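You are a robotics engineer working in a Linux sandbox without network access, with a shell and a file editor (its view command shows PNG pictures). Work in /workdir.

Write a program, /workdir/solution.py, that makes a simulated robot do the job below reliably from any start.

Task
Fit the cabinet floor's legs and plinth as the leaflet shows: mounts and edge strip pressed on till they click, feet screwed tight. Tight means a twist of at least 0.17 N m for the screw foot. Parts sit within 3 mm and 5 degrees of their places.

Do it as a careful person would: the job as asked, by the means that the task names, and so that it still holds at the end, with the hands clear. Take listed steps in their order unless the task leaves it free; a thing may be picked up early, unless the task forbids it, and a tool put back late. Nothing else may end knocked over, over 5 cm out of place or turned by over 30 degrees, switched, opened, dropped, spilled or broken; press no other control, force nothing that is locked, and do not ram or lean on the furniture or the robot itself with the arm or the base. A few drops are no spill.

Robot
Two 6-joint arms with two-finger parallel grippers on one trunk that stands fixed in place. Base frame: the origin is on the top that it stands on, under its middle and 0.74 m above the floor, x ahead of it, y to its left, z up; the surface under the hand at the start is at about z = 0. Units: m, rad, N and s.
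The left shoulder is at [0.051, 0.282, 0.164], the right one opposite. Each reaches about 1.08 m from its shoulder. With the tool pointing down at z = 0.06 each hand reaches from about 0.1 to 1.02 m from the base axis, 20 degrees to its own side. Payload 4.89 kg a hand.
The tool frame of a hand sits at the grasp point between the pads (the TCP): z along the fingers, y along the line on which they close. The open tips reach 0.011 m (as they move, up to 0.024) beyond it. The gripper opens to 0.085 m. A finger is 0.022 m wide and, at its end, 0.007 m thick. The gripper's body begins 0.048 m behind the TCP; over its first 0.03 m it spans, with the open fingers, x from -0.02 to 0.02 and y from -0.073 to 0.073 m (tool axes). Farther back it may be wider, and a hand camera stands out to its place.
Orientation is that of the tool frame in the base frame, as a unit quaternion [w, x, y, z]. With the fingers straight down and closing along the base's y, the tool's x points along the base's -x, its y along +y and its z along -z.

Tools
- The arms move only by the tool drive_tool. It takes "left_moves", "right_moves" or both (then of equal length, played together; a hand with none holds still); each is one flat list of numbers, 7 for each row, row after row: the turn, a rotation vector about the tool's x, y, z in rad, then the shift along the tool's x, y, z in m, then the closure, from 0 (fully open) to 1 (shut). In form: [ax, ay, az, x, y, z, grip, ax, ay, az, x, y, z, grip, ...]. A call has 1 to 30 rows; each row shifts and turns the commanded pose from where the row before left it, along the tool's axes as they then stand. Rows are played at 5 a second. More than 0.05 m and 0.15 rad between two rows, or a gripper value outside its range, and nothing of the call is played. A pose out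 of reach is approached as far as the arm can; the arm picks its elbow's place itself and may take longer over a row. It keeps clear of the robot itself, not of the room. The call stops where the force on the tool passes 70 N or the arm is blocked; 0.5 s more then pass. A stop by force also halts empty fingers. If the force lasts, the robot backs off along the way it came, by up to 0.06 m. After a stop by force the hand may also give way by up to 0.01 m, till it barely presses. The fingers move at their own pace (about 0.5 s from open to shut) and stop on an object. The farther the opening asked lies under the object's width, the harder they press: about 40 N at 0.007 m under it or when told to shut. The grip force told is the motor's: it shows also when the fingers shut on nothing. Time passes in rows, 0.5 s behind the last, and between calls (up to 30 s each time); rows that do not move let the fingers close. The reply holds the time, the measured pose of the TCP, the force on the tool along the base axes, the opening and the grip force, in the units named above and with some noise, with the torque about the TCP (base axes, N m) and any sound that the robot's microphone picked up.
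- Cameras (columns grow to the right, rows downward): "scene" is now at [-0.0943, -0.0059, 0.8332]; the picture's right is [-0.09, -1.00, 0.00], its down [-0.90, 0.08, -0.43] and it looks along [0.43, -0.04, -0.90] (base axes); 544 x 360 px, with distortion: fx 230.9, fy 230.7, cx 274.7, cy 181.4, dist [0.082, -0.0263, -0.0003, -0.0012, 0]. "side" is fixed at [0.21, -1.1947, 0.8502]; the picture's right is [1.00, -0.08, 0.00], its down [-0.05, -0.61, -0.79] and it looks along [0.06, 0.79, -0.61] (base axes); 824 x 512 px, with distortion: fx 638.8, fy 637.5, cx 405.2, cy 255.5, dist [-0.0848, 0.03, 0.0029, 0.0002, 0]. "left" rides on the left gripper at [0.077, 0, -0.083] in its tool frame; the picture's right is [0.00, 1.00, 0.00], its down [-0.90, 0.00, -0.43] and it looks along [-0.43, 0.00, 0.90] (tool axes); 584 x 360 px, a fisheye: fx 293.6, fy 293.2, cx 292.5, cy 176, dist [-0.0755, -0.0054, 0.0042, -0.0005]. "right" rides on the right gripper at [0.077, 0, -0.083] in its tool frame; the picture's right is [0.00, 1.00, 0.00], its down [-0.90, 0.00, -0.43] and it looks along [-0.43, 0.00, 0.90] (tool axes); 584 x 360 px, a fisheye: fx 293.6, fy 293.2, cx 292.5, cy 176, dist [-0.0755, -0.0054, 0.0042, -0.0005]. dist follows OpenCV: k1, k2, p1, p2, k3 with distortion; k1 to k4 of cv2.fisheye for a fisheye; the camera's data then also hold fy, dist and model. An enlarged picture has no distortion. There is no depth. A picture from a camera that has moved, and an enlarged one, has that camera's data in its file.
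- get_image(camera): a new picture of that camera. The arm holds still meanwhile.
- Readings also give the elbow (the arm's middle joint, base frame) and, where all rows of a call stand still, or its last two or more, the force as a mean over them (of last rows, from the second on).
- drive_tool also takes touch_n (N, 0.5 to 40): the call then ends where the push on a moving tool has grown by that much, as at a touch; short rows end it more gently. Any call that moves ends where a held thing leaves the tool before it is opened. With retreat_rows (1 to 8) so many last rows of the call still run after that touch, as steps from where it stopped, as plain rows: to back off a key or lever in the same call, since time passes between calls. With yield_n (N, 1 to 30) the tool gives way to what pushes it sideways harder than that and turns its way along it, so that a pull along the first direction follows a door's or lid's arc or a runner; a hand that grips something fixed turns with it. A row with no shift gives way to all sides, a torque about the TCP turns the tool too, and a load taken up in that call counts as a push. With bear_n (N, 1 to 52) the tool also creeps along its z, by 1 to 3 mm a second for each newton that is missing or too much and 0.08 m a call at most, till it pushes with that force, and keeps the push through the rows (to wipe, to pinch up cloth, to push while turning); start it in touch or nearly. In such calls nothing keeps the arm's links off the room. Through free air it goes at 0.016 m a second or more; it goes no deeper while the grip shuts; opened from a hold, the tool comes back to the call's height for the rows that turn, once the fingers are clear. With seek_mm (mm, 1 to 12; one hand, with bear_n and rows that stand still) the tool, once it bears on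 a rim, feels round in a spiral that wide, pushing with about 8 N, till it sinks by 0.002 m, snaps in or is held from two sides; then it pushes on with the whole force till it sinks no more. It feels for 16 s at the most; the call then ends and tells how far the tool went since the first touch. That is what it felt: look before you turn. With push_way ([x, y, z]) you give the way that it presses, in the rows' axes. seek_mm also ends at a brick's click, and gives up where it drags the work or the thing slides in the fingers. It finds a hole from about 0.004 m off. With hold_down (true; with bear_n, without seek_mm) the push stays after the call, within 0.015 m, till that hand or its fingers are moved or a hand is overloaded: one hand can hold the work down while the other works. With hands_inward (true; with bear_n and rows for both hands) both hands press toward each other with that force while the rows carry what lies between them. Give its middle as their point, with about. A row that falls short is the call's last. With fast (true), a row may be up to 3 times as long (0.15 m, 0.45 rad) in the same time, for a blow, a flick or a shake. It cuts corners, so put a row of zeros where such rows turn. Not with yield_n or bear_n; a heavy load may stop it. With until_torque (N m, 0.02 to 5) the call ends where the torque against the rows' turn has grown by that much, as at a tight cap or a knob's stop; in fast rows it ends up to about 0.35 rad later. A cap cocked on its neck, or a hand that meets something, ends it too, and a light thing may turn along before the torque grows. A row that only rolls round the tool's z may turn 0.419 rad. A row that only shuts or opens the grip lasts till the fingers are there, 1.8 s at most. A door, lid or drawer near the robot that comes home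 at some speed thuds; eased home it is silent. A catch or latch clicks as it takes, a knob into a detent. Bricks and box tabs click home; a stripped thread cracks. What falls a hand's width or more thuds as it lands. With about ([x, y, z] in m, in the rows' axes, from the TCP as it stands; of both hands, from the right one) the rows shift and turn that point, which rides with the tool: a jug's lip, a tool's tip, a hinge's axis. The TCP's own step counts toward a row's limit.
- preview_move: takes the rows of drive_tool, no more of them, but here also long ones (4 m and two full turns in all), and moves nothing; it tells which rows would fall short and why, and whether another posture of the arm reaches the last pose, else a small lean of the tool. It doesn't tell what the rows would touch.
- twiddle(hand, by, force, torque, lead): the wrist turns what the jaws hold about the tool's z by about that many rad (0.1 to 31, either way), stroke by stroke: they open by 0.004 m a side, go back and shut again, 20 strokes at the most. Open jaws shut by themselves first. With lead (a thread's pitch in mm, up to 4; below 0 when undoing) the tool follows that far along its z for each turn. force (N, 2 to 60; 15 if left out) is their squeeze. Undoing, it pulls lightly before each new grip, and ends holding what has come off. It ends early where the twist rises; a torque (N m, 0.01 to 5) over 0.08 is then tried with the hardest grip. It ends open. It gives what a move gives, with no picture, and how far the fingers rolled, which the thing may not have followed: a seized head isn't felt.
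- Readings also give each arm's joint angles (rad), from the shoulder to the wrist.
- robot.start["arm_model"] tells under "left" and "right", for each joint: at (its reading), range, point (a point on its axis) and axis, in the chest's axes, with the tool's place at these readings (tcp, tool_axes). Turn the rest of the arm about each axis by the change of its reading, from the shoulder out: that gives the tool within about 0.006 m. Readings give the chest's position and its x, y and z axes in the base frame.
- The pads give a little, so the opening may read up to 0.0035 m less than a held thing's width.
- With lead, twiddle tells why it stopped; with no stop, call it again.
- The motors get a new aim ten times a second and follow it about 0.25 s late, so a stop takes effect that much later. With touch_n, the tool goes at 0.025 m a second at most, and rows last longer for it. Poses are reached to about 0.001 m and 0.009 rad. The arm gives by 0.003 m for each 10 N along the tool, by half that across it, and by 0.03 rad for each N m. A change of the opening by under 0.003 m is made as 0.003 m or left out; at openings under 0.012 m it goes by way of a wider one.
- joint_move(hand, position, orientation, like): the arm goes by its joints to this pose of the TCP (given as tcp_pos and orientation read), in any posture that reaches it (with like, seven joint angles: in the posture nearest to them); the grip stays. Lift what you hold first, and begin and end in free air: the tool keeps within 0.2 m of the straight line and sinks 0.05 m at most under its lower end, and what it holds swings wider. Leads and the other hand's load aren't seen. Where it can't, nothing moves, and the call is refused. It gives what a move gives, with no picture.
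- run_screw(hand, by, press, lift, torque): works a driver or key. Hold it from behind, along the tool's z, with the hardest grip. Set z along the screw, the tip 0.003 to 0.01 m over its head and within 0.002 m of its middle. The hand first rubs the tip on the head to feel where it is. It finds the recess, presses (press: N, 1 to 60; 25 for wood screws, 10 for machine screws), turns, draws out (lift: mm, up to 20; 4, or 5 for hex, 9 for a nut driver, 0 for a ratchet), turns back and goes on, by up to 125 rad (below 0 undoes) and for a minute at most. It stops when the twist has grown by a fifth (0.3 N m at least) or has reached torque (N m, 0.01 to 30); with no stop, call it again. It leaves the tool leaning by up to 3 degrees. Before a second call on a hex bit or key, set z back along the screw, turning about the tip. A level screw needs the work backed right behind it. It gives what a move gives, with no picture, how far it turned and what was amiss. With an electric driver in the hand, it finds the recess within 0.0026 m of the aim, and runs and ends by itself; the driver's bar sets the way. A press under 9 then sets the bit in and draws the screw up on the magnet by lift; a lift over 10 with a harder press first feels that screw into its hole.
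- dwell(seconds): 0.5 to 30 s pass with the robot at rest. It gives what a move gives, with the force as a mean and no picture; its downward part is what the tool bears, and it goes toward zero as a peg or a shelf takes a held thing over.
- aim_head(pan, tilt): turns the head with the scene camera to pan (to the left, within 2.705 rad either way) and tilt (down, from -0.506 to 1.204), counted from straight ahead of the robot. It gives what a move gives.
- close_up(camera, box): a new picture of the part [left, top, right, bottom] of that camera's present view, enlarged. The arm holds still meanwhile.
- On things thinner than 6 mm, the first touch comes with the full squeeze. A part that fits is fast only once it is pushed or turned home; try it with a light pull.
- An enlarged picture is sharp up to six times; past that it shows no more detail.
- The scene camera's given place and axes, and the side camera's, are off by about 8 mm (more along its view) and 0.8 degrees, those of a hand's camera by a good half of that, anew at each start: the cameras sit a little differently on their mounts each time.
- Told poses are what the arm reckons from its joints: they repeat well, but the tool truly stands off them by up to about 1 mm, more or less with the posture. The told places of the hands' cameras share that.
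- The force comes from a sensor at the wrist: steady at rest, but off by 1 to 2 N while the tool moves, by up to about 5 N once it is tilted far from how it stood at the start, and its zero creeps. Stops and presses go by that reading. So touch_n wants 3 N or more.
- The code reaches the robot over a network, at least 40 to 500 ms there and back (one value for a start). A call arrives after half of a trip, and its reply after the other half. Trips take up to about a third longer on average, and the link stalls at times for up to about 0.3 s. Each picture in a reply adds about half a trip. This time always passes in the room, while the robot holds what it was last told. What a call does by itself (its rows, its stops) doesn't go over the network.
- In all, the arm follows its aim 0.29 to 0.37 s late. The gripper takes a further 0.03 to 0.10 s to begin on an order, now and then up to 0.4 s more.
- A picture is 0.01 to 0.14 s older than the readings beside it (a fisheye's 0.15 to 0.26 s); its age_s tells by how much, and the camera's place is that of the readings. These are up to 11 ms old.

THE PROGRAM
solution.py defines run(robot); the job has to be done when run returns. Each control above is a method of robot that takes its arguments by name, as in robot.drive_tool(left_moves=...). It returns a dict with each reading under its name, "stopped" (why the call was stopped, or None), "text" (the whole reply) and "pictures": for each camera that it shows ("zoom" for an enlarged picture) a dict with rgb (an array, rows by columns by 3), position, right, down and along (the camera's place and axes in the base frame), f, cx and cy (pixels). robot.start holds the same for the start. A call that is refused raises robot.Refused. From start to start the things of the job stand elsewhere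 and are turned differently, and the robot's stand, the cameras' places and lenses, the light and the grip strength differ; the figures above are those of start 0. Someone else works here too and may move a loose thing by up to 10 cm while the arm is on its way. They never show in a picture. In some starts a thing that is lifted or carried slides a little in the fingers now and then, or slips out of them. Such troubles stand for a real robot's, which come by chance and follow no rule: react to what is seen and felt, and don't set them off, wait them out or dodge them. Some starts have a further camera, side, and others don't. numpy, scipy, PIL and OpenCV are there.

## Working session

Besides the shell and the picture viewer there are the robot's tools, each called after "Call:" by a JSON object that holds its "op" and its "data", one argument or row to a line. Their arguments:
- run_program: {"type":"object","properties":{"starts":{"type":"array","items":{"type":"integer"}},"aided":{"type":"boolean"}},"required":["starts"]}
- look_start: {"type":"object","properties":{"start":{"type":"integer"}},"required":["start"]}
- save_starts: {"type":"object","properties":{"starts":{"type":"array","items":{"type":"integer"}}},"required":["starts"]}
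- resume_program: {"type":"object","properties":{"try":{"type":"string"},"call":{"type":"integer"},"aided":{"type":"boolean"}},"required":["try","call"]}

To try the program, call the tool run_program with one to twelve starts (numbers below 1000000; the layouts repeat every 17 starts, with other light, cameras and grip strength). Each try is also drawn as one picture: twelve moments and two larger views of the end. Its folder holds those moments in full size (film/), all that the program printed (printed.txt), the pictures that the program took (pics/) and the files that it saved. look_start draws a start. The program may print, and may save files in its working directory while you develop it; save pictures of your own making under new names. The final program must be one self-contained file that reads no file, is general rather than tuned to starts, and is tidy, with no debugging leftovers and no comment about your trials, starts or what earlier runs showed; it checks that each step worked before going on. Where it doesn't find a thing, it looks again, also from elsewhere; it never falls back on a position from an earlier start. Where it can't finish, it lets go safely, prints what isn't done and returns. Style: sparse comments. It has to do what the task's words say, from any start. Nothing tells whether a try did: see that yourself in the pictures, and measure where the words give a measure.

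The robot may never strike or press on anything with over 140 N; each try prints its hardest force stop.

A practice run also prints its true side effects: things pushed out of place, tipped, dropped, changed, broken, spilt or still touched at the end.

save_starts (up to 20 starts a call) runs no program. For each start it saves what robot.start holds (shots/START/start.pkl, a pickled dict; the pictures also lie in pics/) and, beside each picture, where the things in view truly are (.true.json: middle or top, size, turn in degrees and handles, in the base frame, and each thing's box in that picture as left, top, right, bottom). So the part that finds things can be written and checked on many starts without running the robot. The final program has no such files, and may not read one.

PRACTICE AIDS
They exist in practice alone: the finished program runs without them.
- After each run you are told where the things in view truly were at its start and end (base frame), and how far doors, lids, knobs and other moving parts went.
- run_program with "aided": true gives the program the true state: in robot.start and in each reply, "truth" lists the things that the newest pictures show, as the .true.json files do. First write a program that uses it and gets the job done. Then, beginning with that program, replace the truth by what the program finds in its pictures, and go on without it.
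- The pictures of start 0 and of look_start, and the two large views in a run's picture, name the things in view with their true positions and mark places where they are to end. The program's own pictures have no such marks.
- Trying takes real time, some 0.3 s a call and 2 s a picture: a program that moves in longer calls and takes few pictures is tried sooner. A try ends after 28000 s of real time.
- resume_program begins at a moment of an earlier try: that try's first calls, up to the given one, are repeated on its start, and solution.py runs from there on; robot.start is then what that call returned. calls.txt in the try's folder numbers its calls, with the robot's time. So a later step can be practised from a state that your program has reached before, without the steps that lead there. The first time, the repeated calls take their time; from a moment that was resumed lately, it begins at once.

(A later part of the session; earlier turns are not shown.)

View /workdir/v/a.png

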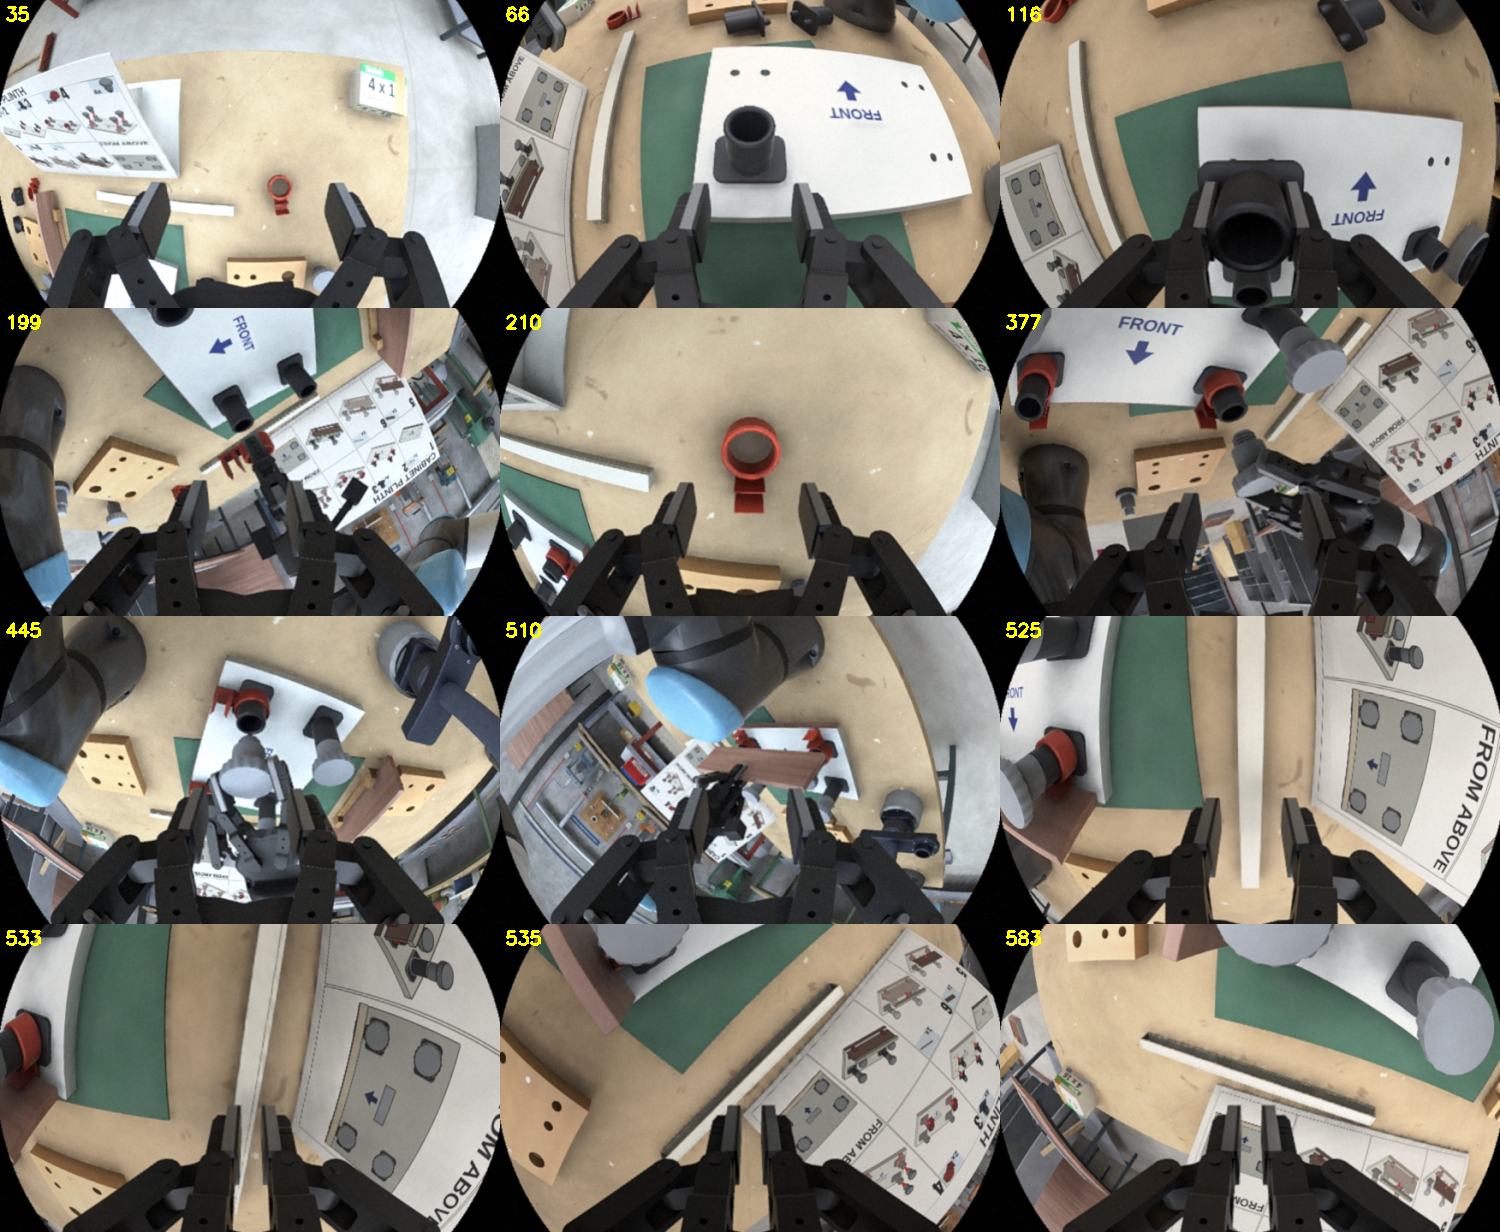

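```bash
cd /workdir && cat src/j_plan.py src/k_carry.py
```

```text
# ---------------------------------------------------------------- choosing grasps

class Grasps:
    """Tool poses in a thing's frame, all of one width, that keep the hand off the rest of the thing."""

    def __init__(self, kind, width, specs, axes=np.eye(3), seats=True):
        poses, costs = [], []
        for point, across, lean, depth, cost in specs:
            closing = heading(math.radians(across))
            closing, approach = axes @ closing, axes @ rot(closing * math.radians(lean)) @ -Z
            for flip in 1, -1:
                poses.append(pose(frame(approach, flip * closing), point - approach * (tip_reach(width) - depth)))
                costs.append(cost)
        T, keep = np.array(poses), True
        for back, spare in (0, 0.003), (0.012, 0.006), (0.024, 0.006), (0.04, 0.006):
            balls = hand_balls(width + spare)
            pts = (balls[:, :3] - back * Z) @ T[:, :3, :3].transpose(0, 2, 1) + T[:, None, :3, 3]
            keep &= gaps(kind.solids, pts, balls[:, 3], 0.002).min(1) > 0
        self.width, self.T, self.cost, self.seats = width, T[keep], np.array(costs)[keep], seats


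def corner_drop(lean, depth=0.009):
    """How far a leaning fingertip's corner lies beyond the point that is gripped."""
    return depth * abs(math.cos(math.radians(lean))) + 0.011 * abs(math.sin(math.radians(lean)))


def grasp_table():
    """Grasps by kind; those that cannot seat a part only serve to get it out of a tight place."""
    around, skew = range(0, 360, 10), lambda a: abs(math.sin(math.radians(a)))
    along = [(x, lean) for x in np.arange(-0.12, 0.13, 0.03) for lean in (0, 20, -20, 35, -35, 50, -50)]
    aside = [(x, 12 * abs(x)) for x in (-0.12, -0.09, -0.062, 0.062, 0.09, 0.12)]
    on_tube = (0.022, 0.009, 0), (0.034, 0.009, 0.1), (0.043, 0.009, 0.3), (0.02, 0.005, 0.4), (0.034, 0.005, 0.5)
    return {
        MOUNT: [Grasps(MOUNT, 0.034, [((0, 0, 0.0055 + corner_drop(lean)), a, lean, 0.009, 0.3 * skew(a))
                                      for a in around for lean in (0, 15, 28, 38, 46, 54, 62)]),
                Grasps(MOUNT, 0.034, [((0, 0, z), a, lean, depth, cost + 0.5 * skew(a)) for a in around
                                      for lean in range(65, 150, 10) for z, depth, cost in on_tube], seats=False),
                Grasps(MOUNT, 0.058, [((0, y, z), a, lean, 0.005, 1) for a in (0, 180) for lean in range(35, 160, 10)
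                                      for y in (-0.008, 0, 0.008) for z in (-0.002, 0.006)], seats=False),
                Grasps(MOUNT, 0.061, [((x, 0, 0.0195), 90, lean, 0.007, 1.5) for x in (-0.0145, 0.0145)
                                      for lean in range(0, 360, 10)], tipped(90), False),
                Grasps(MOUNT, 0.01, [((x, 0, -0.0065), a, lean, depth, 2 - 100 * depth) for x in (-0.016, 0.016)
                                     for a in around for lean in (150, 160, 170, 180) for depth in (0.0015, 0.003)],
                       seats=False)],
        CLIP: [Grasps(CLIP, 0.044, [((0, 0, min(0.004 + corner_drop(lean), 0.016)), a, lean, 0.009, 0.2 * skew(a))
                                    for a in around for lean in (0, 15, 30, 40, 50)]),
               Grasps(CLIP, 0.044, [((0, 0, 0.011), a, lean, 0.005, 0.5 + skew(a)) for a in around
                                    for lean in range(60, 181, 10)], seats=False),
               Grasps(CLIP, 0.022, [((0, 0, 0.011), 90, lean, -0.008, 0.6) for lean in range(60, 301, 10)],
                      tipped(90), False),
               Grasps(CLIP, 0.0715, [((0, -0.0138, 0.016), a, lean, 0.007, 0.8) for a in (90, 270)
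                                     for lean in range(0, 181, 15)], seats=False),
               Grasps(CLIP, 0.024, [((0, y, 0.018), a, lean, 0.007, 1) for a in (0, 180) for y in (-0.038, -0.052)
                                    for lean in range(0, 181, 15)], seats=False)],
        FOOT: [Grasps(FOOT, 0.0516, [((0, 0, 0.05), a, lean, 0.013, 0.6 * (lean > 0)) for a in around
                                     for lean in (0, 15, 28, 36, 43, 50, 57, 64)]),
               Grasps(FOOT, 0.034, [((0, 0, 0.039 - corner_drop(lean)), a, lean, 0.009, 0.5) for a in around
                                    for lean in (*range(60, 130, 9), 131, 134, 137, 160, 180)], seats=False),
               Grasps(FOOT, 0.012, [(0.022 * heading(math.radians(a - 90)) + 0.05 * Z, 90, a, 0.003, 2)
                                    for a in around], tipped(90), False)],
        BOARD: [Grasps(BOARD, 0.012, [((x, 0, 0.064), 90, lean, 0.012, 12 * abs(x)) for x, lean in along]),
                Grasps(BOARD, 0.078, [((x, 0, 0.039), 90, lean, 0.003, cost) for x, cost in aside
                                      for lean in (0, 180)], tipped(90), False)],
        STRIP: [Grasps(STRIP, 0.0188, [((x, 0, 0.0035 + corner_drop(lean, 0.006)), 90, lean, 0.006, 12 * abs(x))
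                                      for x, lean in along]),
                Grasps(STRIP, 0.0188, [((x, 0, 0.0075), 90, 180, 0.004, cost) for x, cost in aside], seats=False),
                Grasps(STRIP, 0.015, [((x, 0, 0.0075), 90, lean, 0.0055, cost) for x, cost in aside
                                      for lean in (0, 180)], tipped(90), False)],
    }


class Move:
    """One carry: a hand takes a thing in a grasp and brings it to a target pose, where a sequel may take over."""

    def __init__(self, cost, hand, thing, grasp, width, opening, target):
        self.cost, self.hand, self.thing, self.grasp = cost, hand, thing, grasp
        self.width, self.opening, self.target = width, min(opening, FULL_GAP), target
        self.final, self.sequel = True, None


def awkwardness(T):
    """Grows as the tool leans and as its camera sinks to the bench."""
    lean = np.arccos(np.clip(-T[..., 2, 2], -1, 1))
    barred = np.where(lean > np.where(T[..., 2, 3] > 0.19, 1.65, 1.15), np.inf, 0)
    return lean ** 2 + 1.2 * np.maximum(0.45 - T[..., 2, :3] @ unit(CAMERA[:3, 3]), 0) + barred


STAND_OFF, LIFT = 0.07, 0.08


class Planner(Bench):
    def __init__(self, robot):
        super().__init__(robot)
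        self.grasps, self.dice = grasp_table(), np.random.default_rng(0)

    def tightness(self, hand, T, rise, solids, opening):
        """A cost for each tool pose, from the room along the ways in and up; infinite where there is none."""
        balls, first = hand_balls(opening), hand.solve(T)
        least = np.where(np.isnan(first[:, 0]), -1, 0.012)
        for back, up in (0, 0), (0.02, 0), (0, 0.025), (0.045, 0), (0, rise / 2), (STAND_OFF, 0), (0, rise):
            live = np.flatnonzero(least > 0.0015)
            P = T[live].copy()
            P[:, :3, 3] += up * Z - back * P[:, :3, 2]
            q = hand.solve(P)
            free = hand.clearance(q, solids, balls, 0.012)
            least[live] = np.minimum(least[live], np.where(np.abs(q - first[live]).max(1) < 1, free, -1))
        return np.where(least > 0.0015, 0.003 / np.maximum(least, 0.0015), np.inf)

    def holds(self, hand, thing, family, poses, costs, rise, spare=0.008):
        """Adds to each grasp's cost that of holding the thing so at each pose; only the cheapest are checked."""
        T = np.array(poses)[:, None] @ family.T
        cost = costs + awkwardness(T)
        for failure in hand.failures:
            alike = (T[..., :3, :3] * failure[:3, :3]).sum((-1, -2)) > 2.8
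            cost += 1.5 * (alike & (np.linalg.norm(T[..., :3, 3] - failure[:3, 3], axis=-1) < 0.02))
        live = np.isfinite(cost)
        q, solids = hand.solve(T[live]), self.solids(hand, [thing])
        q[~hand.can_swing(q, solids)] = np.nan
        unwinding = (3 - hand.sign * q[:, 5]) * (thing.kind is FOOT and rise > LIFT)
        effort = 0.03 * np.abs(q - hand.q).sum(1) + 0.1 * unwinding
        cost[live] += np.nan_to_num(effort, nan=np.inf)
        cost[cost.argsort(1).argsort(1) >= max(900 // len(T), 5)] = np.inf
        live = np.isfinite(cost)
        cost[live] += self.tightness(hand, T[live], rise, solids, family.width + spare)
        return cost

    def families(self, thing, seating):
        families = [family for family in self.grasps[thing.kind] if family.seats or not seating]
        return [(hand, family) for hand in self.hands for family in families]

    def moves(self, thing, targets, rise, seating):
        """For each target pose, the best way to carry the thing there in one grasp, or None."""
        best, spares = [None] * len(targets), (0.014, 0.007)
        for hand, family in self.families(thing, seating):
            picks = np.vstack([self.holds(hand, thing, family, [thing.T], family.cost + 0.006 / spare, LIFT, spare)
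                               for spare in spares])
            costs = self.holds(hand, thing, family, targets, picks.min(0), rise)
            for n, (k, cost) in enumerate(zip(costs.argmin(1), costs.min(1))):
                if cost < (best[n].cost if best[n] else np.inf):
                    opening = family.width + spares[picks[:, k].argmin()]
                    best[n] = Move(cost, hand, thing, family.T[k], family.width, opening, targets[n])
        return best

    def free_poses(self, thing, rests):
        """Poses in which a thing would lie clear of all else on the bench, at the roomiest places."""
        grid, size = level_grid((0.42, 0, 0.012), 0.02, (12, 34)).reshape(-1, 3), thing.kind.radius
        bases = [s.at(np.eye(4), 0.09 * (thing.kind is BOARD)) for hand in self.hands for s in hand.base()]
        solids = self.blockers([thing]) + self.fixtures + bases
        room = np.minimum(gaps(solids, grid, most=0.12), -self.top.distance(grid) - 0.03)
        worth, poses = np.where(room > min(size, 0.05) + 0.015, room + 0.1 - 0.05 * np.abs(grid[:, 1]), -1), []
        while len(poses) < 72 * len(rests) and worth.max() > 0:
            spot = grid[worth.argmax()]
            worth[np.linalg.norm(grid - spot, axis=1) < 0.14] = -1
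            for T in (moved(spin(k * math.pi / 6) @ rest, spot * (1, 1, 0)) for rest in rests for k in range(12)):
                pts = thing.kind.balls(T)[:, :3]
                if size < 0.05 or min(gaps(solids, pts).min(), -self.top.distance(pts).max() - 0.01) > 0.02:
                    poses.append(T)
        return poses

    def onward(self, thing, poses, targets, rise):
        """The cost of carrying a thing on to a target from each of some poses that differ in place and heading."""
        best = np.full(len(poses), np.inf)
        for hand, family in self.families(thing, True):
            leaning = np.minimum(awkwardness(poses[0] @ family.T), 99)
            costs = self.holds(hand, thing, family, targets, family.cost + 0.4 + leaning, rise).min(0) - leaning
            best = np.minimum(best, self.holds(hand, thing, family, poses, costs, LIFT, 0.014).min(1))
        return best

    def detour(self, thing, targets, rise, coming=()):
        """A move that sets the thing down where it is easier to carry to a target, past things still to come.
        Among places with no way onward chance has a say, so that the same one is not tried again and again."""
        for rests in thing.kind.stable, [thing.kind.resting(thing.T[:3, :3])]:
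            poses = self.free_poses(thing, rests)
            moves = [m for m in self.moves(thing, poses, LIFT, False) if m] if poses else []
            if moves:
                break
        else:
            return None
        poses, present = np.array([m.target for m in moves]), self.things
        onward = 20 - 5 * poses[:, 2, 2] + self.dice.random(len(poses)) * bool(targets)
        self.things = [*present, *coming]
        for rest in rests if targets else []:
            alike = np.abs(poses[:, 2, :3] - rest[2, :3]).max(1) < 0.001
            if alike.any():
                onward[alike] = np.minimum(onward[alike], self.onward(thing, poses[alike], targets, rise))
        self.things = present
        for move, cost in zip(moves, onward):
            move.cost, move.final = move.cost + cost, False
        return min(moves, key=lambda m: m.cost)

    def relay(self, thing, targets, rise):
        """A move that lifts a long thing which has fallen over, for the other hand to take it by its top."""
        kind, seating, options = thing.kind, self.grasps[thing.kind][0], []
        places = [(x, y, z) for x in (0.3, 0.42) for y in (-0.25, 0, 0.25) for z in (0.22, 0.32)]
        poses = [moved(spin(k * math.pi / 2) @ kind.resting(tipped(roll)), place)
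                 for place in places for k in range(4) for roll in (-90, -45, 45, 90)]
        exposure = np.array([2 * T[2, 3] - np.linalg.norm((T - self.panel.T)[:2, 3]) for T in poses])
        for hand, family in self.families(thing, False):
            picks = self.holds(hand, thing, family, [thing.T], family.cost, LIFT, 0.012)[0]
            if not family.seats and np.isfinite(picks).any():
                ends = self.holds(hand.other, thing, seating, targets, seating.cost, rise)
                gives = self.holds(hand, thing, family, poses, picks, 0) + exposure[:, None]
                costs = gives[:, :, None] + self.holds(hand.other, thing, seating, poses, ends.min(0), 0)[:, None]
                costs[:, np.abs(family.T[:, None, 0, 3] - seating.T[:, 0, 3]) < 0.055] = np.inf
                options += [(costs[n, g, k], hand, family, poses[n], family.T[g], seating.T[k], ends[:, k].argmin())
                            for n, g, k in np.argwhere(np.isfinite(costs))]
        for cost, hand, family, T, give, take, end in sorted(options, key=lambda o: o[0])[:300]:
            own, other = (h.solve([T @ grasp @ shift(z=-back) for back in (0, STAND_OFF / 2, STAND_OFF)])
                          for h, grasp in ((hand, give), (hand.other, take)))
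            room = hand.other.clearance(other, hand.body(own[0]) + hand.body(own[2]), hand_balls(0.04))
            if room.min() > 0.005 and room[2] > 0.025:
                move = Move(cost, hand, thing, give, family.width, family.width + 0.012, T)
                move.sequel = Move(0, hand.other, thing, take, seating.width, seating.width + 0.02, targets[end])
                return move
        return None

    def plan(self, things, targets, rise):
        """The next move toward bringing one of the things to one of the targets."""
        if things[0].kind in LONG and things[0].T[2, 2] < 0.7:
            return self.relay(things[0], targets, rise)
        moves = [m for thing in things for m in self.moves(thing, targets, rise, True) if m]
        for thing in things:
            if min([m.cost for m in moves if m.final] + [m.cost - 3 for m in moves if not m.final], default=9) > 3.5:
                moves += filter(None, [self.detour(thing, targets, rise)])
        return min(moves, key=lambda m: m.cost, default=None)


# ---------------------------------------------------------------- picking up and setting down

SQUEEZE = 0.008
SMALL_HOLD = np.array([0.01, 0.025, 0.025, 0.0015, 0.0015, 0.0005])
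LONG_HOLD = np.array([0.01, 0.03, 0.04, 0.001, 0.002, 0.0005])
WIDER = np.array([1, 3, 3, 2, 2, 1])


class Carrier(Planner):
    def __init__(self, robot):
        super().__init__(robot)
        self.lost = []

    def lose(self, thing, where):
        self.things.remove(thing)
        self.lost.append((thing.kind, where * (1, 1, 0)))
        self.views = []

    def inspect(self, thing, view):
        """Checks a resting thing against a new picture and corrects its pose."""
        known = [t for t in self.things if t is not thing]
        seen = alone = refine(thing, [view], self.top, known)
        if thing.views:
            seen = refine(thing, [view] + thing.views[:4], self.top, known)
        if seen is alone or seen.score < SURE - 0.07 or seen.backing < max(0.5, alone.backing - 0.12):
            seen = alone
        slid = thing.kind in LONG and find_ends([Thing(thing.kind, seen.T)], [view], self.blockers([thing])) > 0.012
        if (seen is not alone or seen.score > SURE) and not slid:
            thing.T, thing.views = seen.T, seen.views
        elif not self.review(thing, [view]):
            raise Setback(f"a {thing.kind.name} is not where it was")

    def review(self, thing, views):
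        """Works out afresh how a thing lies, from close above and from the side; tells whether it is still there."""
        kind, known = thing.kind, [t for t in self.things if t is not thing]
        back, across = -LOOK_TURNS @ CAMERA[:3, 2], heading(yaw_of(thing.T) + math.pi / 2)
        if kind in LONG:
            looks = [(0.16, back[:, 2] > 0.9), (0.28, back @ across > 0.45), (0.28, back @ across < -0.45)]
        else:
            looks = [(0.17 + kind.radius, back[:, 2] > 0)] * 2
        for distance, chosen in looks[len(views):]:
            views += filter(None, [self.look(thing.centre(), distance, None, views, [thing], LOOK_TURNS[chosen])])
        seen = max(identify(kind, views, self.top, known, thing.T, True), refine(thing, views, self.top, known),
                   key=lambda t: t.score)
        seen, thing.doubted = prop_up(seen, views, self.top, known) if kind in LONG else seen, False
        if seen.score < SURE - 0.1:
            self.lose(thing, thing.centre())
        else:
            thing.T, thing.views = seen.T, seen.views
        return thing in self.things

    def fits(self, hand, T, but):
        return hand.clearance(hand.solve(T), self.solids(hand, but), hand_balls(hand.gap))[0] > -0.0005

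    def take(self, move):
        """Picks a thing up; False if it lies otherwise than the move was planned for."""
        hand, thing = move.hand, move.thing
        planned = thing.T @ move.grasp
        stand_off = planned @ shift(z=-STAND_OFF), [planned, moved(planned, Z * LIFT)]
        hand.opening, hand.aim = move.opening, planned
        self.go(hand, *stand_off)
        self.inspect(thing, hand.picture())
        T = thing.T @ move.grasp
        dist, angle = apart(planned, T)
        if dist > 0.012 or angle > 0.2 or not self.fits(hand, T, [thing]):
            hand.aim = None
            return False
        self.go(hand, *stand_off)
        self.views, thing.views = [], []
        self.close_on(hand, thing, T, move.width)
        hand.load, hand.origin, hand.aim, hand.exit = thing, thing.T, move.target @ move.grasp, moved(T, Z * LIFT)
        self.make_room(hand, hand.solve([T, hand.exit]))
        hand.leave()
        return True

    def close_on(self, hand, thing, T, width):
        """Moves in from a stand-off and grips."""
        hand.exit, opening = hand.T, hand.opening
        hand.move(T @ shift(z=-0.05))
        if hand.feel(T, 6) and apart(hand.T, T)[0] > 0.002:
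            raise Setback(f"the fingers met something on the way to a {thing.kind.name}")
        hand.zero()
        hand.grip(width - SQUEEZE)
        if abs(hand.gap - width) > 0.0027:
            hand.grip(opening)
            raise Setback(f"a {thing.kind.name} was not gripped well")
        hand.hold = inv(hand.T) @ thing.T

    def reach(self, thing, family, poses):
        """Brings a hand above the handiest of some tool poses at a thing; returns the hand and that pose."""
        costs = [self.holds(hand, thing, family, poses, family.cost, LIFT, 0).max(0) for hand in self.hands]
        if not np.isfinite(costs).any():
            raise NoWay(f"there is no room to push on the {thing.kind.name}")
        n, k = np.unravel_index(np.argmin(costs), np.shape(costs))
        hand, T = self.hands[n], poses[0] @ family.T[k]
        hand.opening = family.width
        self.go(hand, moved(T, LIFT * Z), [P @ family.T[k] for P in poses])
        hand.exit = hand.T
        hand.move(moved(T, 0.025 * Z))
        hand.zero()
        return hand, T

    def watch(self, hand, unlike=()):
        """The hands that see a held thing, once the other one has gone to see it from the side: if possible not
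        from where other views were taken, nor from beyond a strip's end, whose face would be taken for its edge."""
        other, thing = hand.other, hand.load
        postures = hand.solve([hand.T, hand.exit, hand.T @ shift(z=-STAND_OFF), moved(hand.T, Z * -0.04)])
        solids = self.solids(other) + [s for q in postures if not np.isnan(q[0]) for s in hand.occupied(q)]
        screens = self.solids(other, [thing]) + hand.shape(False)
        pts = apply(thing.T, np.vstack(thing.kind.corners))
        pts, options = pts[::1 + len(pts) // 20], []
        for extra in 0, 0.08, 0.16:
            q, back = self.vantages(other, thing.centre(), 0.21 + 0.7 * thing.kind.radius + extra, solids, lowest=0.3)
            cameras = other.links(q)[0] @ CAMERA
            places = cameras[:, :3, 3]
            unseen = hidden(np.tile(pts, (len(q), 1)), np.repeat(places, len(pts), 0), screens)
            ahead = (pts - places[:, None]) @ cameras[:, :3, :3]
            cost = 6 * (unseen.reshape(-1, len(pts)) | (ahead[..., 1] > 0.15 * ahead[..., 2])).mean(1)
            cost += sum(np.linalg.norm(places - view.T[:3, 3], axis=1) < 0.08 for view in unlike)
            cost += 2 * (thing.kind is STRIP) * (np.abs(apply(inv(thing.T), places)[:, 0]) > 0.15)
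            options += zip(cost - 3 * np.abs(back @ hand.T[:3, 1]) + 0.1 * other.effort(q) + 8 * extra, q)
        return [hand] + [other] * any(self.drive(other, q) for _, q in sorted(options, key=lambda o: o[0])[:3])

    def check_hold(self, hand, views):
        """Measures how the thing sits between the fingers; a big turn or slide is believed only if it shows clearly."""
        thing, T = hand.load, hand.T
        if hand.dropped():
            raise Setback(f"a {thing.kind.name} slipped out")
        spread, turn = (LONG_HOLD, 0.05) if thing.kind.radius > 0.1 else (SMALL_HOLD, 0.2)
        axes, down = frame(T[:3, 1], thing.T[:3, 2] + 0.01 * T[:3, 2]), T[:3, :3].T @ -Z * (1, 0, 1)
        slips = [(angle, drop * down, 0.1 + 0.15 * bool(angle) + 14 * abs(drop))
                 for angle in (0, turn, -turn) for drop in (0, 0.006, -0.006, 0.012)]
        if thing.kind not in LONG and len(views) > 1:
            slips += [(angle, out * Z, 0.18) for angle in (0.5, -0.5) for out in (0, 0.008, 0.017)]
        blockers, best = self.blockers([thing]), (0.25, thing.T)
        for angle, slide, doubt in [(0, 0 * Z, 0)] + slips:
            trial = Thing(thing.kind, T @ pose(rot(Y * angle), slide) @ hand.hold)
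            score = support(fit([trial], views, blockers, spread * (WIDER if doubt else 1), 0.005, axes))
            best = max(best, (score - doubt, trial.T), key=lambda b: b[0])
            if doubt and best[0] > 0.6:
                break
        thing.T = best[1]
        if thing.kind in LONG and len(views) > 1 and best[0] > 0.45:
            find_ends([thing], views, blockers)
        if thing.kind is STRIP and abs(thing.T[2, 2]) > 0.9:
            thing.T = open_side(thing.T, views[:1])
        hand.hold = inv(T) @ thing.T
        return best[0]

    def hand_over(self, move):
        giver, taker, thing = move.hand, move.sequel.hand, move.thing
        self.go(giver, move.target @ move.grasp)
        giver.exit = giver.T
        for _ in range(2):
            self.check_hold(giver, [hand.picture() for hand in self.watch(giver)])
        taker.opening = move.sequel.opening
        self.go(taker, thing.T @ move.sequel.grasp @ shift(z=-STAND_OFF))
        self.check_hold(giver, [giver.picture(), taker.picture()])
        self.close_on(taker, thing, thing.T @ move.sequel.grasp, move.sequel.width)
        taker.load, taker.origin, taker.exit = thing, self.homes.get(thing.kind, giver.origin), None
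        self.let_go(giver)

    def let_go(self, hand):
        hand.grip(hand.opening + SQUEEZE + 0.01, 2)
        hand.load, hand.aim, hand.exit = None, None, hand.T @ shift(z=-STAND_OFF)
        hand.leave()

    def set_down(self, hand, target):
        thing, T = hand.load, target @ inv(hand.hold)
        self.go(hand, moved(T, Z * LIFT), [T])
        self.check_hold(hand, [hand.picture()])
        T = target @ inv(hand.hold)
        if not self.fits(hand, T, []):
            T = moved(hand.T, Z * -LIFT)
        hand.exit = hand.T
        hand.move(moved(T, Z * 0.03))
        hand.zero()
        hand.feel(moved(T, Z * -0.006), 4, 0.003)
        hand.relax()
        self.let_go(hand)
        thing.T = moved(target, (thing.centre() - apply(target, thing.kind.middle)) * (1, 1, 0))
        self.inspect(thing, self.note(hand.picture()))

    def recover(self):
        """Brings the hands back into free air, empty."""
        for hand in self.hands:
            if hand.aim is not None:
                hand.failures, hand.aim = hand.failures + [hand.aim], None
                for thing in self.things:
                    thing.doubted |= gaps(thing.solids(), hand.T[None, :3, 3] * (1, 1, 0), most=0.2)[0] < 0.13
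            if hand.load and hand.dropped():
                self.lose(hand.load, hand.T[:3, 3])
                hand.load = None
            if not hand.load and hand.gap > hand.opening + 0.0015:
                hand.grip(hand.gap + 0.008, 2)
            if hand.exit is not None:
                hand.relax()
                hand.leave()
        for hand in self.hands:
            if hand.load:
                self.set_down(hand, self.refuge(hand))

    def refuge(self, hand):
        """A pose on the bench in which the hand can leave what it holds; failing that, the one it came from."""
        kind = hand.load.kind
        poses = self.free_poses(hand.load, kind.rests[:5]) + [hand.origin]
        T = np.array(poses) @ inv(hand.hold)
        cost = awkwardness(T) + self.tightness(hand, T, LIFT, self.solids(hand), hand.gap + 0.008)
        cost[-1] = -1 if kind is BOARD else min(cost[-1], 99)
        return poses[cost.argmin()]
```

```bash
cd /workdir && cat tools/past.py; cat exp/smoke.py | head -80; cat src/i_survey.py; sed -n 1,98p src/d_kit.py
```

```text
"""job_at(run, call): the program's model at the last checkpoint before a call; view_at(job, call): that call's picture."""
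import sys,glob,os; sys.path[:0]=['/workdir/tools']
from dev import *
import build as _b; NS=_b.load(); globals().update(NS)
from runs import replies, pic_of
import dev; dev.__dict__.update(NS); KINDS.update({k:NS[v.name.upper()] for k,v in KINDS.items()})
class Fake:
    Refused=Exception
    def __init__(s,R): s.start=R[0][2]
def job_at(run,call):
    R=replies(run); s=Job(Fake(R)); s.R,s.run=R,run
    cks=[int(f.split('_')[-1][:-4]) for f in glob.glob(f'/workdir/runs/{run}/ck_*.pkl')]
    ck=pickle.load(open(f'/workdir/runs/{run}/ck_{max([c for c in cks if c<=call] or [min(cks)])}.pkl','rb'))
    s.things=[Thing(NS[k],T,sc) for k,T,sc in ck['things']]; s.panel=s.of(PANEL)[0]
    s.top,s.fixtures=Solid(*ck['top']),[Solid(*f) for f in ck['fixtures']]
    for k,(i,k.place,k.done,k.turned) in ((k,v) for k,v in zip(s.slots,ck['slots'])): k.part=None if i is None else s.things[i]
    for h,v in zip(s.hands,ck['hands']): h.eye.T,h.eye.tone,h.opening,_=v; h.eye.casts=[h.eye.tone]*7
    goto(s,call); return s
def goto(s,call):
    for n,kw,o in s.R[max(1,call-30):call+1]:
        if n!='get_image': s.state.update(o)
def view_at(s,call):
    goto(s,call); n,kw,o=s.R[call]; assert n=='get_image',call
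    h=s.hands[kw['camera']=='right']; p=dict(o['pictures'][h.side]); p['rgb']=cv2.imread(pic_of(s.run,call))[:,:,::-1]
    return View(p,h.T@CAMERA,h.eye,POST+h.shape(True)+h.other.shape(False))
def truth_at(s,call,kind):
    for c in range(call,0,-1):
        t=[t for t in true_things(s.R[c][2].get('truth') or []) if t.kind is kind]
        if t: return t
def images(s,a,b): return [c for c in range(a,b+1) if s.R[c][0]=='get_image']
def save(ims,cols=3,size=(584,360),names=None):
    if os.path.exists('/workdir/v/a.png'): os.remove('/workdir/v/a.png')
    mont(ims,'/workdir/v/a.png',cols,size,names)
import sys; sys.path[:0]=['tools']
import os
from mock import *
ns=Job.__init__.__globals__
n=int(sys.argv[1]); R=Mock(n); J=Job(R); world=true_world(n)
def fake_find(kind,views,bench,known,count,fallen=False):
    out=[t for t in world if t.kind is kind and t not in known]
    for t in out: t.score=0.9
    return out
ns['find']=fake_find; ns['find_bench']=lambda v:box((-0.07,0.77),(-0.7,0.7),1)
ns['fit']=lambda things,views,*a,**k:np.full((len(views),2),100.)
ns['refine']=lambda t,*a:Thing(t.kind,t.T,0.9); Job.unsnapped=lambda s:0
def tp(s,v): return 0.9
Job.track_plinth=tp; Hand.push=lambda s:np.zeros(3)
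J.face_front=lambda:None; ns['find_blocks']=lambda *a:[t for t in world if t.kind is BLOCK]; ns['open_side']=lambda T,v:T
ns['Hand'].dropped=lambda s:False; Job.click_in=lambda s,h,slot:s.lower(h,slot,0) or True; ns['Hand'].twist=lambda s:0.3
ns['Hand'].gap=property(lambda s:s.opening+(0.008 if getattr(s,'sq',0) else 0))
og=ns['Hand'].grip
def g(s,o,rows=1): s.sq=o<s.opening; s.sq and setattr(s,'sq',1); og(s,o,rows)
ns['Hand'].grip=g
Job.sink=lambda s,h,slot,height,**k:s.lower(h,slot,0.0005)
ost=Job.stroke
Job.stroke=lambda s,h,slot,a: ost(s,h,slot,a) or slot.turned>19
of=Job.fill
def fill(s,slot):
    t=time.time(); r=of(s,slot); print(slot.kind.name[0],r,'%.0f/%.0fs'%(R.r['time'],time.time()-t),end=' | ',flush=True); return r
Job.fill=fill
J.work(); J.finish(); print('end',R.r['time'])


# ---------------------------------------------------------------- getting to know the bench

LOOSE = np.array([0.02, 0.02, 0.06, 0.006, 0.006, 0.0015])
SURE = 0.72


class Bench(Rig):
    def of(self, kind):
        return [t for t in self.things if t.kind is kind]

    def overview(self, hand, x, y, height=0.48):
        along = unit(-Z + 0.8 * (0.38 - x) * X * (x < 0.38))
        q = hand.solve(pose(frame(along, np.cross(along, -Y)), (x, hand.sign * y, height)) @ inv(CAMERA))[0]
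        if hand.clearance(q, self.solids(hand), hand.balls())[0] > 0.02:
            try:
                self.travel(hand, q)
                self.note(hand.picture())
            except NoWay:
                pass

    def missing(self, kind):
        return kind.count - len(self.of(kind))

    def gather(self, kind, least=SURE, fallen=False):
        """Adds the things of a kind that the recent views show; returns the doubtful ones."""
        count = self.missing(kind)
        found = find(kind, self.views, self.top, self.things, count, fallen) if count else []
        for thing in found:
            thing.doubted = fallen and kind in LONG
        self.things += [t for t in found[:count] if t.score > least]
        return [t for t in found if t.score <= least]

    def blind_spot(self, near, tried):
        """The place on the bench that the recent views show worst, by preference near a given one."""
        grid = level_grid((0.36, 0, 0.02), 0.04, (10, 20)).reshape(-1, 3)
        solids = self.blockers() + self.fixtures + POST + [s for hand in self.hands for s in hand.base()]
        grid = grid[(self.top.distance(grid) < -0.02) & (gaps(solids, grid) > -0.003)]
        seen = np.zeros(len(grid))
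        for view in self.views:
            far = np.linalg.norm(grid - view.T[:3, 3], axis=1)
            clear = view.shows("open", view.project(grid)) * ~hidden(grid + 0.01 * Z, view.T[:3, 3], solids)
            seen += clear * above((view.T[2, 3] - 0.02) / far, 0.6, 0.1) * np.minimum(0.4 / far, 1) ** 2
        want = np.maximum(1.2 - seen, 0.02) * np.exp(-np.linalg.norm(grid - near, axis=1) / 0.25)
        close = np.exp(-np.linalg.norm(grid[:, None] - np.vstack([grid, *tried]), axis=2) ** 2 / 0.08 ** 2)
        return grid[(close[:, :len(grid)] @ want / (1 + 5 * close[:, len(grid):].sum(1))).argmax()]

    def search(self, kind, near=(0.3, 0, 0), looks=12):
        """Looks about until all things of a kind are known."""
        tried = []
        for _ in range(looks):
            doubtful = self.gather(kind, SURE, True)
            if not self.missing(kind):
                return True
            places = [t.centre() for t in doubtful if t.score > 0.45
                      and sum(np.linalg.norm(t.centre() - p) < 0.04 for p in tried) < 2]
            tried.append(places[0] if places else self.blind_spot(near, tried))
            close = [v for v in self.views if np.linalg.norm(v.T[:3, 3] - tried[-1]) < 0.35]
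            self.look(tried[-1], (0.2 if places else 0.3) + kind.radius, unlike=close)
        self.gather(kind, SURE - 0.1, True)
        return not self.missing(kind)

    def stake_out(self, low_things_known):
        """Keeps the arms off the stands and off whatever is not known yet; a shoulder that swings outward could
        meet the standing board."""
        self.fixtures = [s.at(t.T) for kind, solids in ((BOARD, STAND), (LEAFLET, PROP))
                         for t in self.of(kind) for s in solids]
        if not low_things_known:
            self.fixtures += [box(2, 2, (0, 0.07))] + [box((0.42, 1), 0.6, (0, 0.28))] * self.missing(LEAFLET)
        for hand in self.hands:
            hand.low[0] = hand.widest if self.of(BOARD) else min(hand.q[0] - 0.05, -0.3)

    def find_big_things(self):
        for least, *places in ((0.8, (0.43, 0.33), (0.25, 0.1)), (0.8, (0.55, 0.12), (0.36, 0.22, 0.6)),
                               (0.62, (0.3, -0.05), (0.55, 0.4))):
            for hand in sorted(self.hands, key=lambda h: -h.sign * h.T[1, 3]):
                for place in places:
                    self.overview(hand, *place)
            self.top = find_bench(self.views)
            for kind, score in (PANEL, 0.62), (BOARD, min(0.62, least - 0.07)), (LEAFLET, least):
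                self.gather(kind, score)
            if len(self.things) == 3:
                break
        if not self.of(PANEL):
            raise Setback("the panel was not found")
        self.panel = self.of(PANEL)[0]
        self.face_front()

    def survey(self):
        self.things, self.views = [], []
        self.stake_out(False)
        for hand in self.hands:
            hand.move(moved(hand.T, Z * max(0.38 - hand.T[2, 3], 0.02)), 0.045, 0)
        self.find_big_things()
        self.stake_out(False)
        for hand in sorted(self.hands, key=lambda h: h.sign * h.T[1, 3]):
            self.circle_panel(hand)
            self.overview(hand, 0.6, 0.45, 0.45)
            self.overview(hand, 0.28, 0.64, 0.45)
        self.calibrate()
        for kind in BOARD, LEAFLET:
            self.gather(kind, 0.55)
        self.things += find_blocks(self.views, self.top, self.things)
        for kind, least in (MOUNT, SURE), (STRIP, SURE), (CLIP, SURE), (FOOT, SURE), (CARTON, 0.5):
            self.gather(kind, least)
        for kind in BOARD, STRIP, MOUNT, CLIP, FOOT:
            self.stake_out(True)
            self.search(kind, looks=4)
        self.homes = {t.kind: t.T for t in self.things}

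    def face_front(self):
        """Turns the panel's frame so that the printed arrow points along its -y."""
        arrow = level_grid((0, -0.032, 0), 0.004, (3, 4)).reshape(-1, 3)
        blue = [sum((v.shows("blue", uv) * v.shows("open", uv)).sum()
                    for v in self.views for uv in [v.project(apply(self.panel.T, arrow * side))]) for side in (1, -1)]
        if blue[1] > blue[0]:
            self.panel.T = self.panel.T @ spin(math.pi)

    def circle_panel(self, hand):
        """Pictures of the panel with the wrist rolled and leaning, which show how the camera sits."""
        centre = self.panel.T[:3, 3]
        places = [centre + (x, y * hand.sign, z) for z in (0.19, 0.24, 0.3)
                  for x, y in ((0, 0), (0.05, 0), (0.05, -0.06))]
        postures = np.repeat(hand.solve([pose(frame(-Z, Y), p) for p in places])[:, None], 15, 1)
        postures[..., 5] = np.linspace(-2.1, 2.1, 15)
        free = hand.clearance(postures.reshape(-1, 6), self.solids(hand), hand.balls()).reshape(-1, 15).min(1) > 0.015
        if free.any():
            postures = postures[free][0][::1 if hand.q[5] < 0 else -1]
            self.travel(hand, postures[0], postures[3::3])
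            self.note(hand.picture())
            for _ in range(2):
                hand.roll((postures[0] - postures[7])[5] * hand.sign, rest=2)
                self.note(hand.picture())
        leaning = LOOK_TURNS[LOOK_TURNS[:, 2, 2] > -0.8]
        for _ in range(1 if free.any() else 3):
            self.look(centre + 0.06 * Z, 0.22, [hand], self.views[-2:], turns=leaning)

    def calibrate(self):
        eyes = [hand.eye for hand in self.hands]
        for reach in 0.014, 0.004:
            fit([self.panel], self.views, self.blockers([self.panel]), LOOSE, reach, eyes=eyes)
            for view in self.views:
                view.mask()
        self.top = find_bench(self.views)
        for board in self.of(BOARD):
            fit([board], facing_views(board, self.views), self.blockers([board]), LOOSE)


# ---------------------------------------------------------------- the kit and its surroundings

class Kind:
    """A shape with its colour, the turn after which it looks the same, and how many there are."""

    def __init__(self, name, colour, solids, period, count=1, sides=None):
        self.name, self.colour, self.solids, self.period, self.count = name, colour, solids, period, count
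        self.sides = sides or colour
        self.corners = [s.corners() for s in solids]
        pts = np.vstack(self.corners)
        self.middle = (pts.min(0) + pts.max(0)) / 2
        self.radius = np.linalg.norm(pts - self.middle, axis=1).max()
        self.edges = np.vstack([s.edges(0.0015 if self.radius < 0.1 else 0.003) for s in solids])
        self.rests = [self.resting(np.eye(3))]
        self.stable = list(self.rests)

    def resting(self, R, level=0.0):
        """The pose, centred over the origin, in which the thing touches a level surface."""
        T = pose(R, -R @ self.middle)
        return moved(T, Z * (level - apply(T, np.vstack(self.corners))[:, 2].min()))

    def balls(self, T):
        """Small balls over the thing's surface, for checking the way while it is carried."""
        pts = self.edges[:, 0]
        pts = pts[np.unique(np.floor(pts / 0.012 + 0.5), axis=0, return_index=True)[1]]
        return np.column_stack([apply(T, pts), np.tile((0.0015, 0.001), (len(pts), 1))])


class Thing:
    def __init__(self, kind, T, score=0.0):
        self.kind, self.T, self.views, self.score, self.backing = kind, T, [], score, 0.0
        self.doubted = False

    def centre(self):
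        return apply(self.T, self.kind.middle)

    def bottom(self):
        return apply(self.T, np.vstack(self.kind.corners))[:, 2].min()

    def solids(self, grow=0.0):
        return [s.at(self.T, grow) for s in self.kind.solids]


def tipped(degrees, roll=0.0):
    return rot(X * math.radians(degrees)) @ rot(Z * math.radians(roll))


SEATS = [(x, y) for y in (-0.052, 0.052) for x in (-0.105, 0.105)]
HOLES = [(x + side, y, 0.0056) for x, y in SEATS for side in (-0.016, 0.016)]
SOCKETS = [(x, y, r) for x, r in ((-0.0595, 0.0062), (-0.0275, 0.0062), (0.043, 0.0128)) for y in (-0.045, 0.045)]

PANEL = Kind("panel", "white", [box(0.15, 0.1, (-0.018, 0))], 2 * math.pi)
MOUNT = Kind("mount", "dark", [box(0.029, 0.021, (0, 0.0045), 0.008), cylinder(0.017, (0.0045, 0.05), bevel=(0, 0.001))]
             + [cylinder(0.005, (-0.011, 0), x, bevel=(0.0017, 0)) for x in (-0.016, 0.016)], math.pi, 4)
CLIP = Kind("clip", "red", [cylinder(0.022, (0, 0.022)), box(0.012, (-0.0486, -0.018), (0, 0.0035)),
                            box(0.012, (-0.0317, -0.028), (0, 0.03)), box(0.012, (-0.049, -0.0448), (0, 0.03))],
            2 * math.pi, 2)
FOOT = Kind("foot", "grey", [cylinder(0.0115, (0, 0.016), bevel=(0.002, 0)), cylinder(0.017, (0.016, 0.044)),
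                             cylinder(0.0258, (0.044, 0.056))], 0, 4)
BOARD = Kind("board", "brown", [box(0.148, 0.006, (0, 0.078))], math.pi)
STRIP = Kind("strip", "grey", [box(0.1515, 0.00925, (0, 0.015))], math.pi, sides="pale")
BLOCK = Kind("block", "wood", [box(0.079, 0.079, (0, 0.024))], 2 * math.pi, 2)
CARTON = Kind("carton", "grey", [box(0.055, 0.04, (0, 0.06))], math.pi)
LEAFLET = Kind("leaflet", "grey", [box(0.21, 0.002, (0, 0.297)).at(pose(tipped(-27), (0, -0.095, 0.001))),
                                   box(0.21, 0.0965, (0, 0.004))], 2 * math.pi)
RIM = Kind("rim", "brown", [box(0.15, (y, y), (-0.018, 0)) for y in (-0.1, 0.1)]
           + [box((x, x), 0.1, (-0.018, 0)) for x in (-0.15, 0.15)], math.pi)
TUBE = Kind("tube", "dark", [cylinder(0.015, (0.03, 0.05))], 0)
LONG, PARTS = (BOARD, STRIP), (MOUNT, CLIP, FOOT, BOARD, STRIP)
STAND = [box(0.108, 0.021, (-0.008, 0.02))]
PROP = [box(0.21, (0.02, 0.1), (0, 0.22)), box(0.21, (-0.035, 0.1), (0, 0.11))]

# The ways in which each thing may lie, the usual ones first.
PANEL.rests = [PANEL.resting(np.eye(3), 0.003)]
BOARD.rests = [BOARD.resting(np.eye(3), 0.008)] + [BOARD.resting(tipped(roll)) for roll in (0, 90, 30, -30, 60, -60)]
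STRIP.rests += [STRIP.resting(tipped(roll)) for roll in (90, 180)]
FOOT.rests += [FOOT.resting(tipped(72)), FOOT.resting(tipped(180))]
MOUNT.rests = [MOUNT.resting(tipped(95)), MOUNT.resting(tipped(0), 0.013), MOUNT.resting(tipped(32)),
               MOUNT.resting(tipped(105, 90)), MOUNT.resting(tipped(180)), MOUNT.resting(tipped(90), 0.011)]
CLIP.rests += [CLIP.resting(tipped(*turns)) for turns in ((189, 0), (90, 78.5), (90, -78.5), (93, 0))]
CLIP.stable = [CLIP.rests[0], CLIP.rests[4]]
MOUNT.stable = [MOUNT.rests[0], MOUNT.rests[2]]
FOOT.stable = FOOT.rests + [FOOT.resting(tipped(72, roll)) for roll in range(30, 180, 30)]


def top_edges(kind, holes):
    """The rim of a slab's top and of the holes in it."""
    top, way = kind.corners[0][:, 2].max(), ring(1, 0, 16)
    return np.vstack([kind.edges[kind.edges[:, 0, 2] > top - 1e-6]] + [
        np.stack([r * way + (x, y, top), 0 * way - Z, 0 * way + Z, -way, np.cross(Z, way)], 1) for x, y, r in holes])


# These rims also show against the slab's own side: the panel's brown front and all sides of a block.
PANEL.edges, BLOCK.edges = top_edges(PANEL, HOLES), top_edges(BLOCK, SOCKETS)
PANEL.edges[PANEL.edges[:, 0, 1] < -0.0999, 1] = -Z
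BLOCK.edges[:, 1:3] = Z, -Z
```

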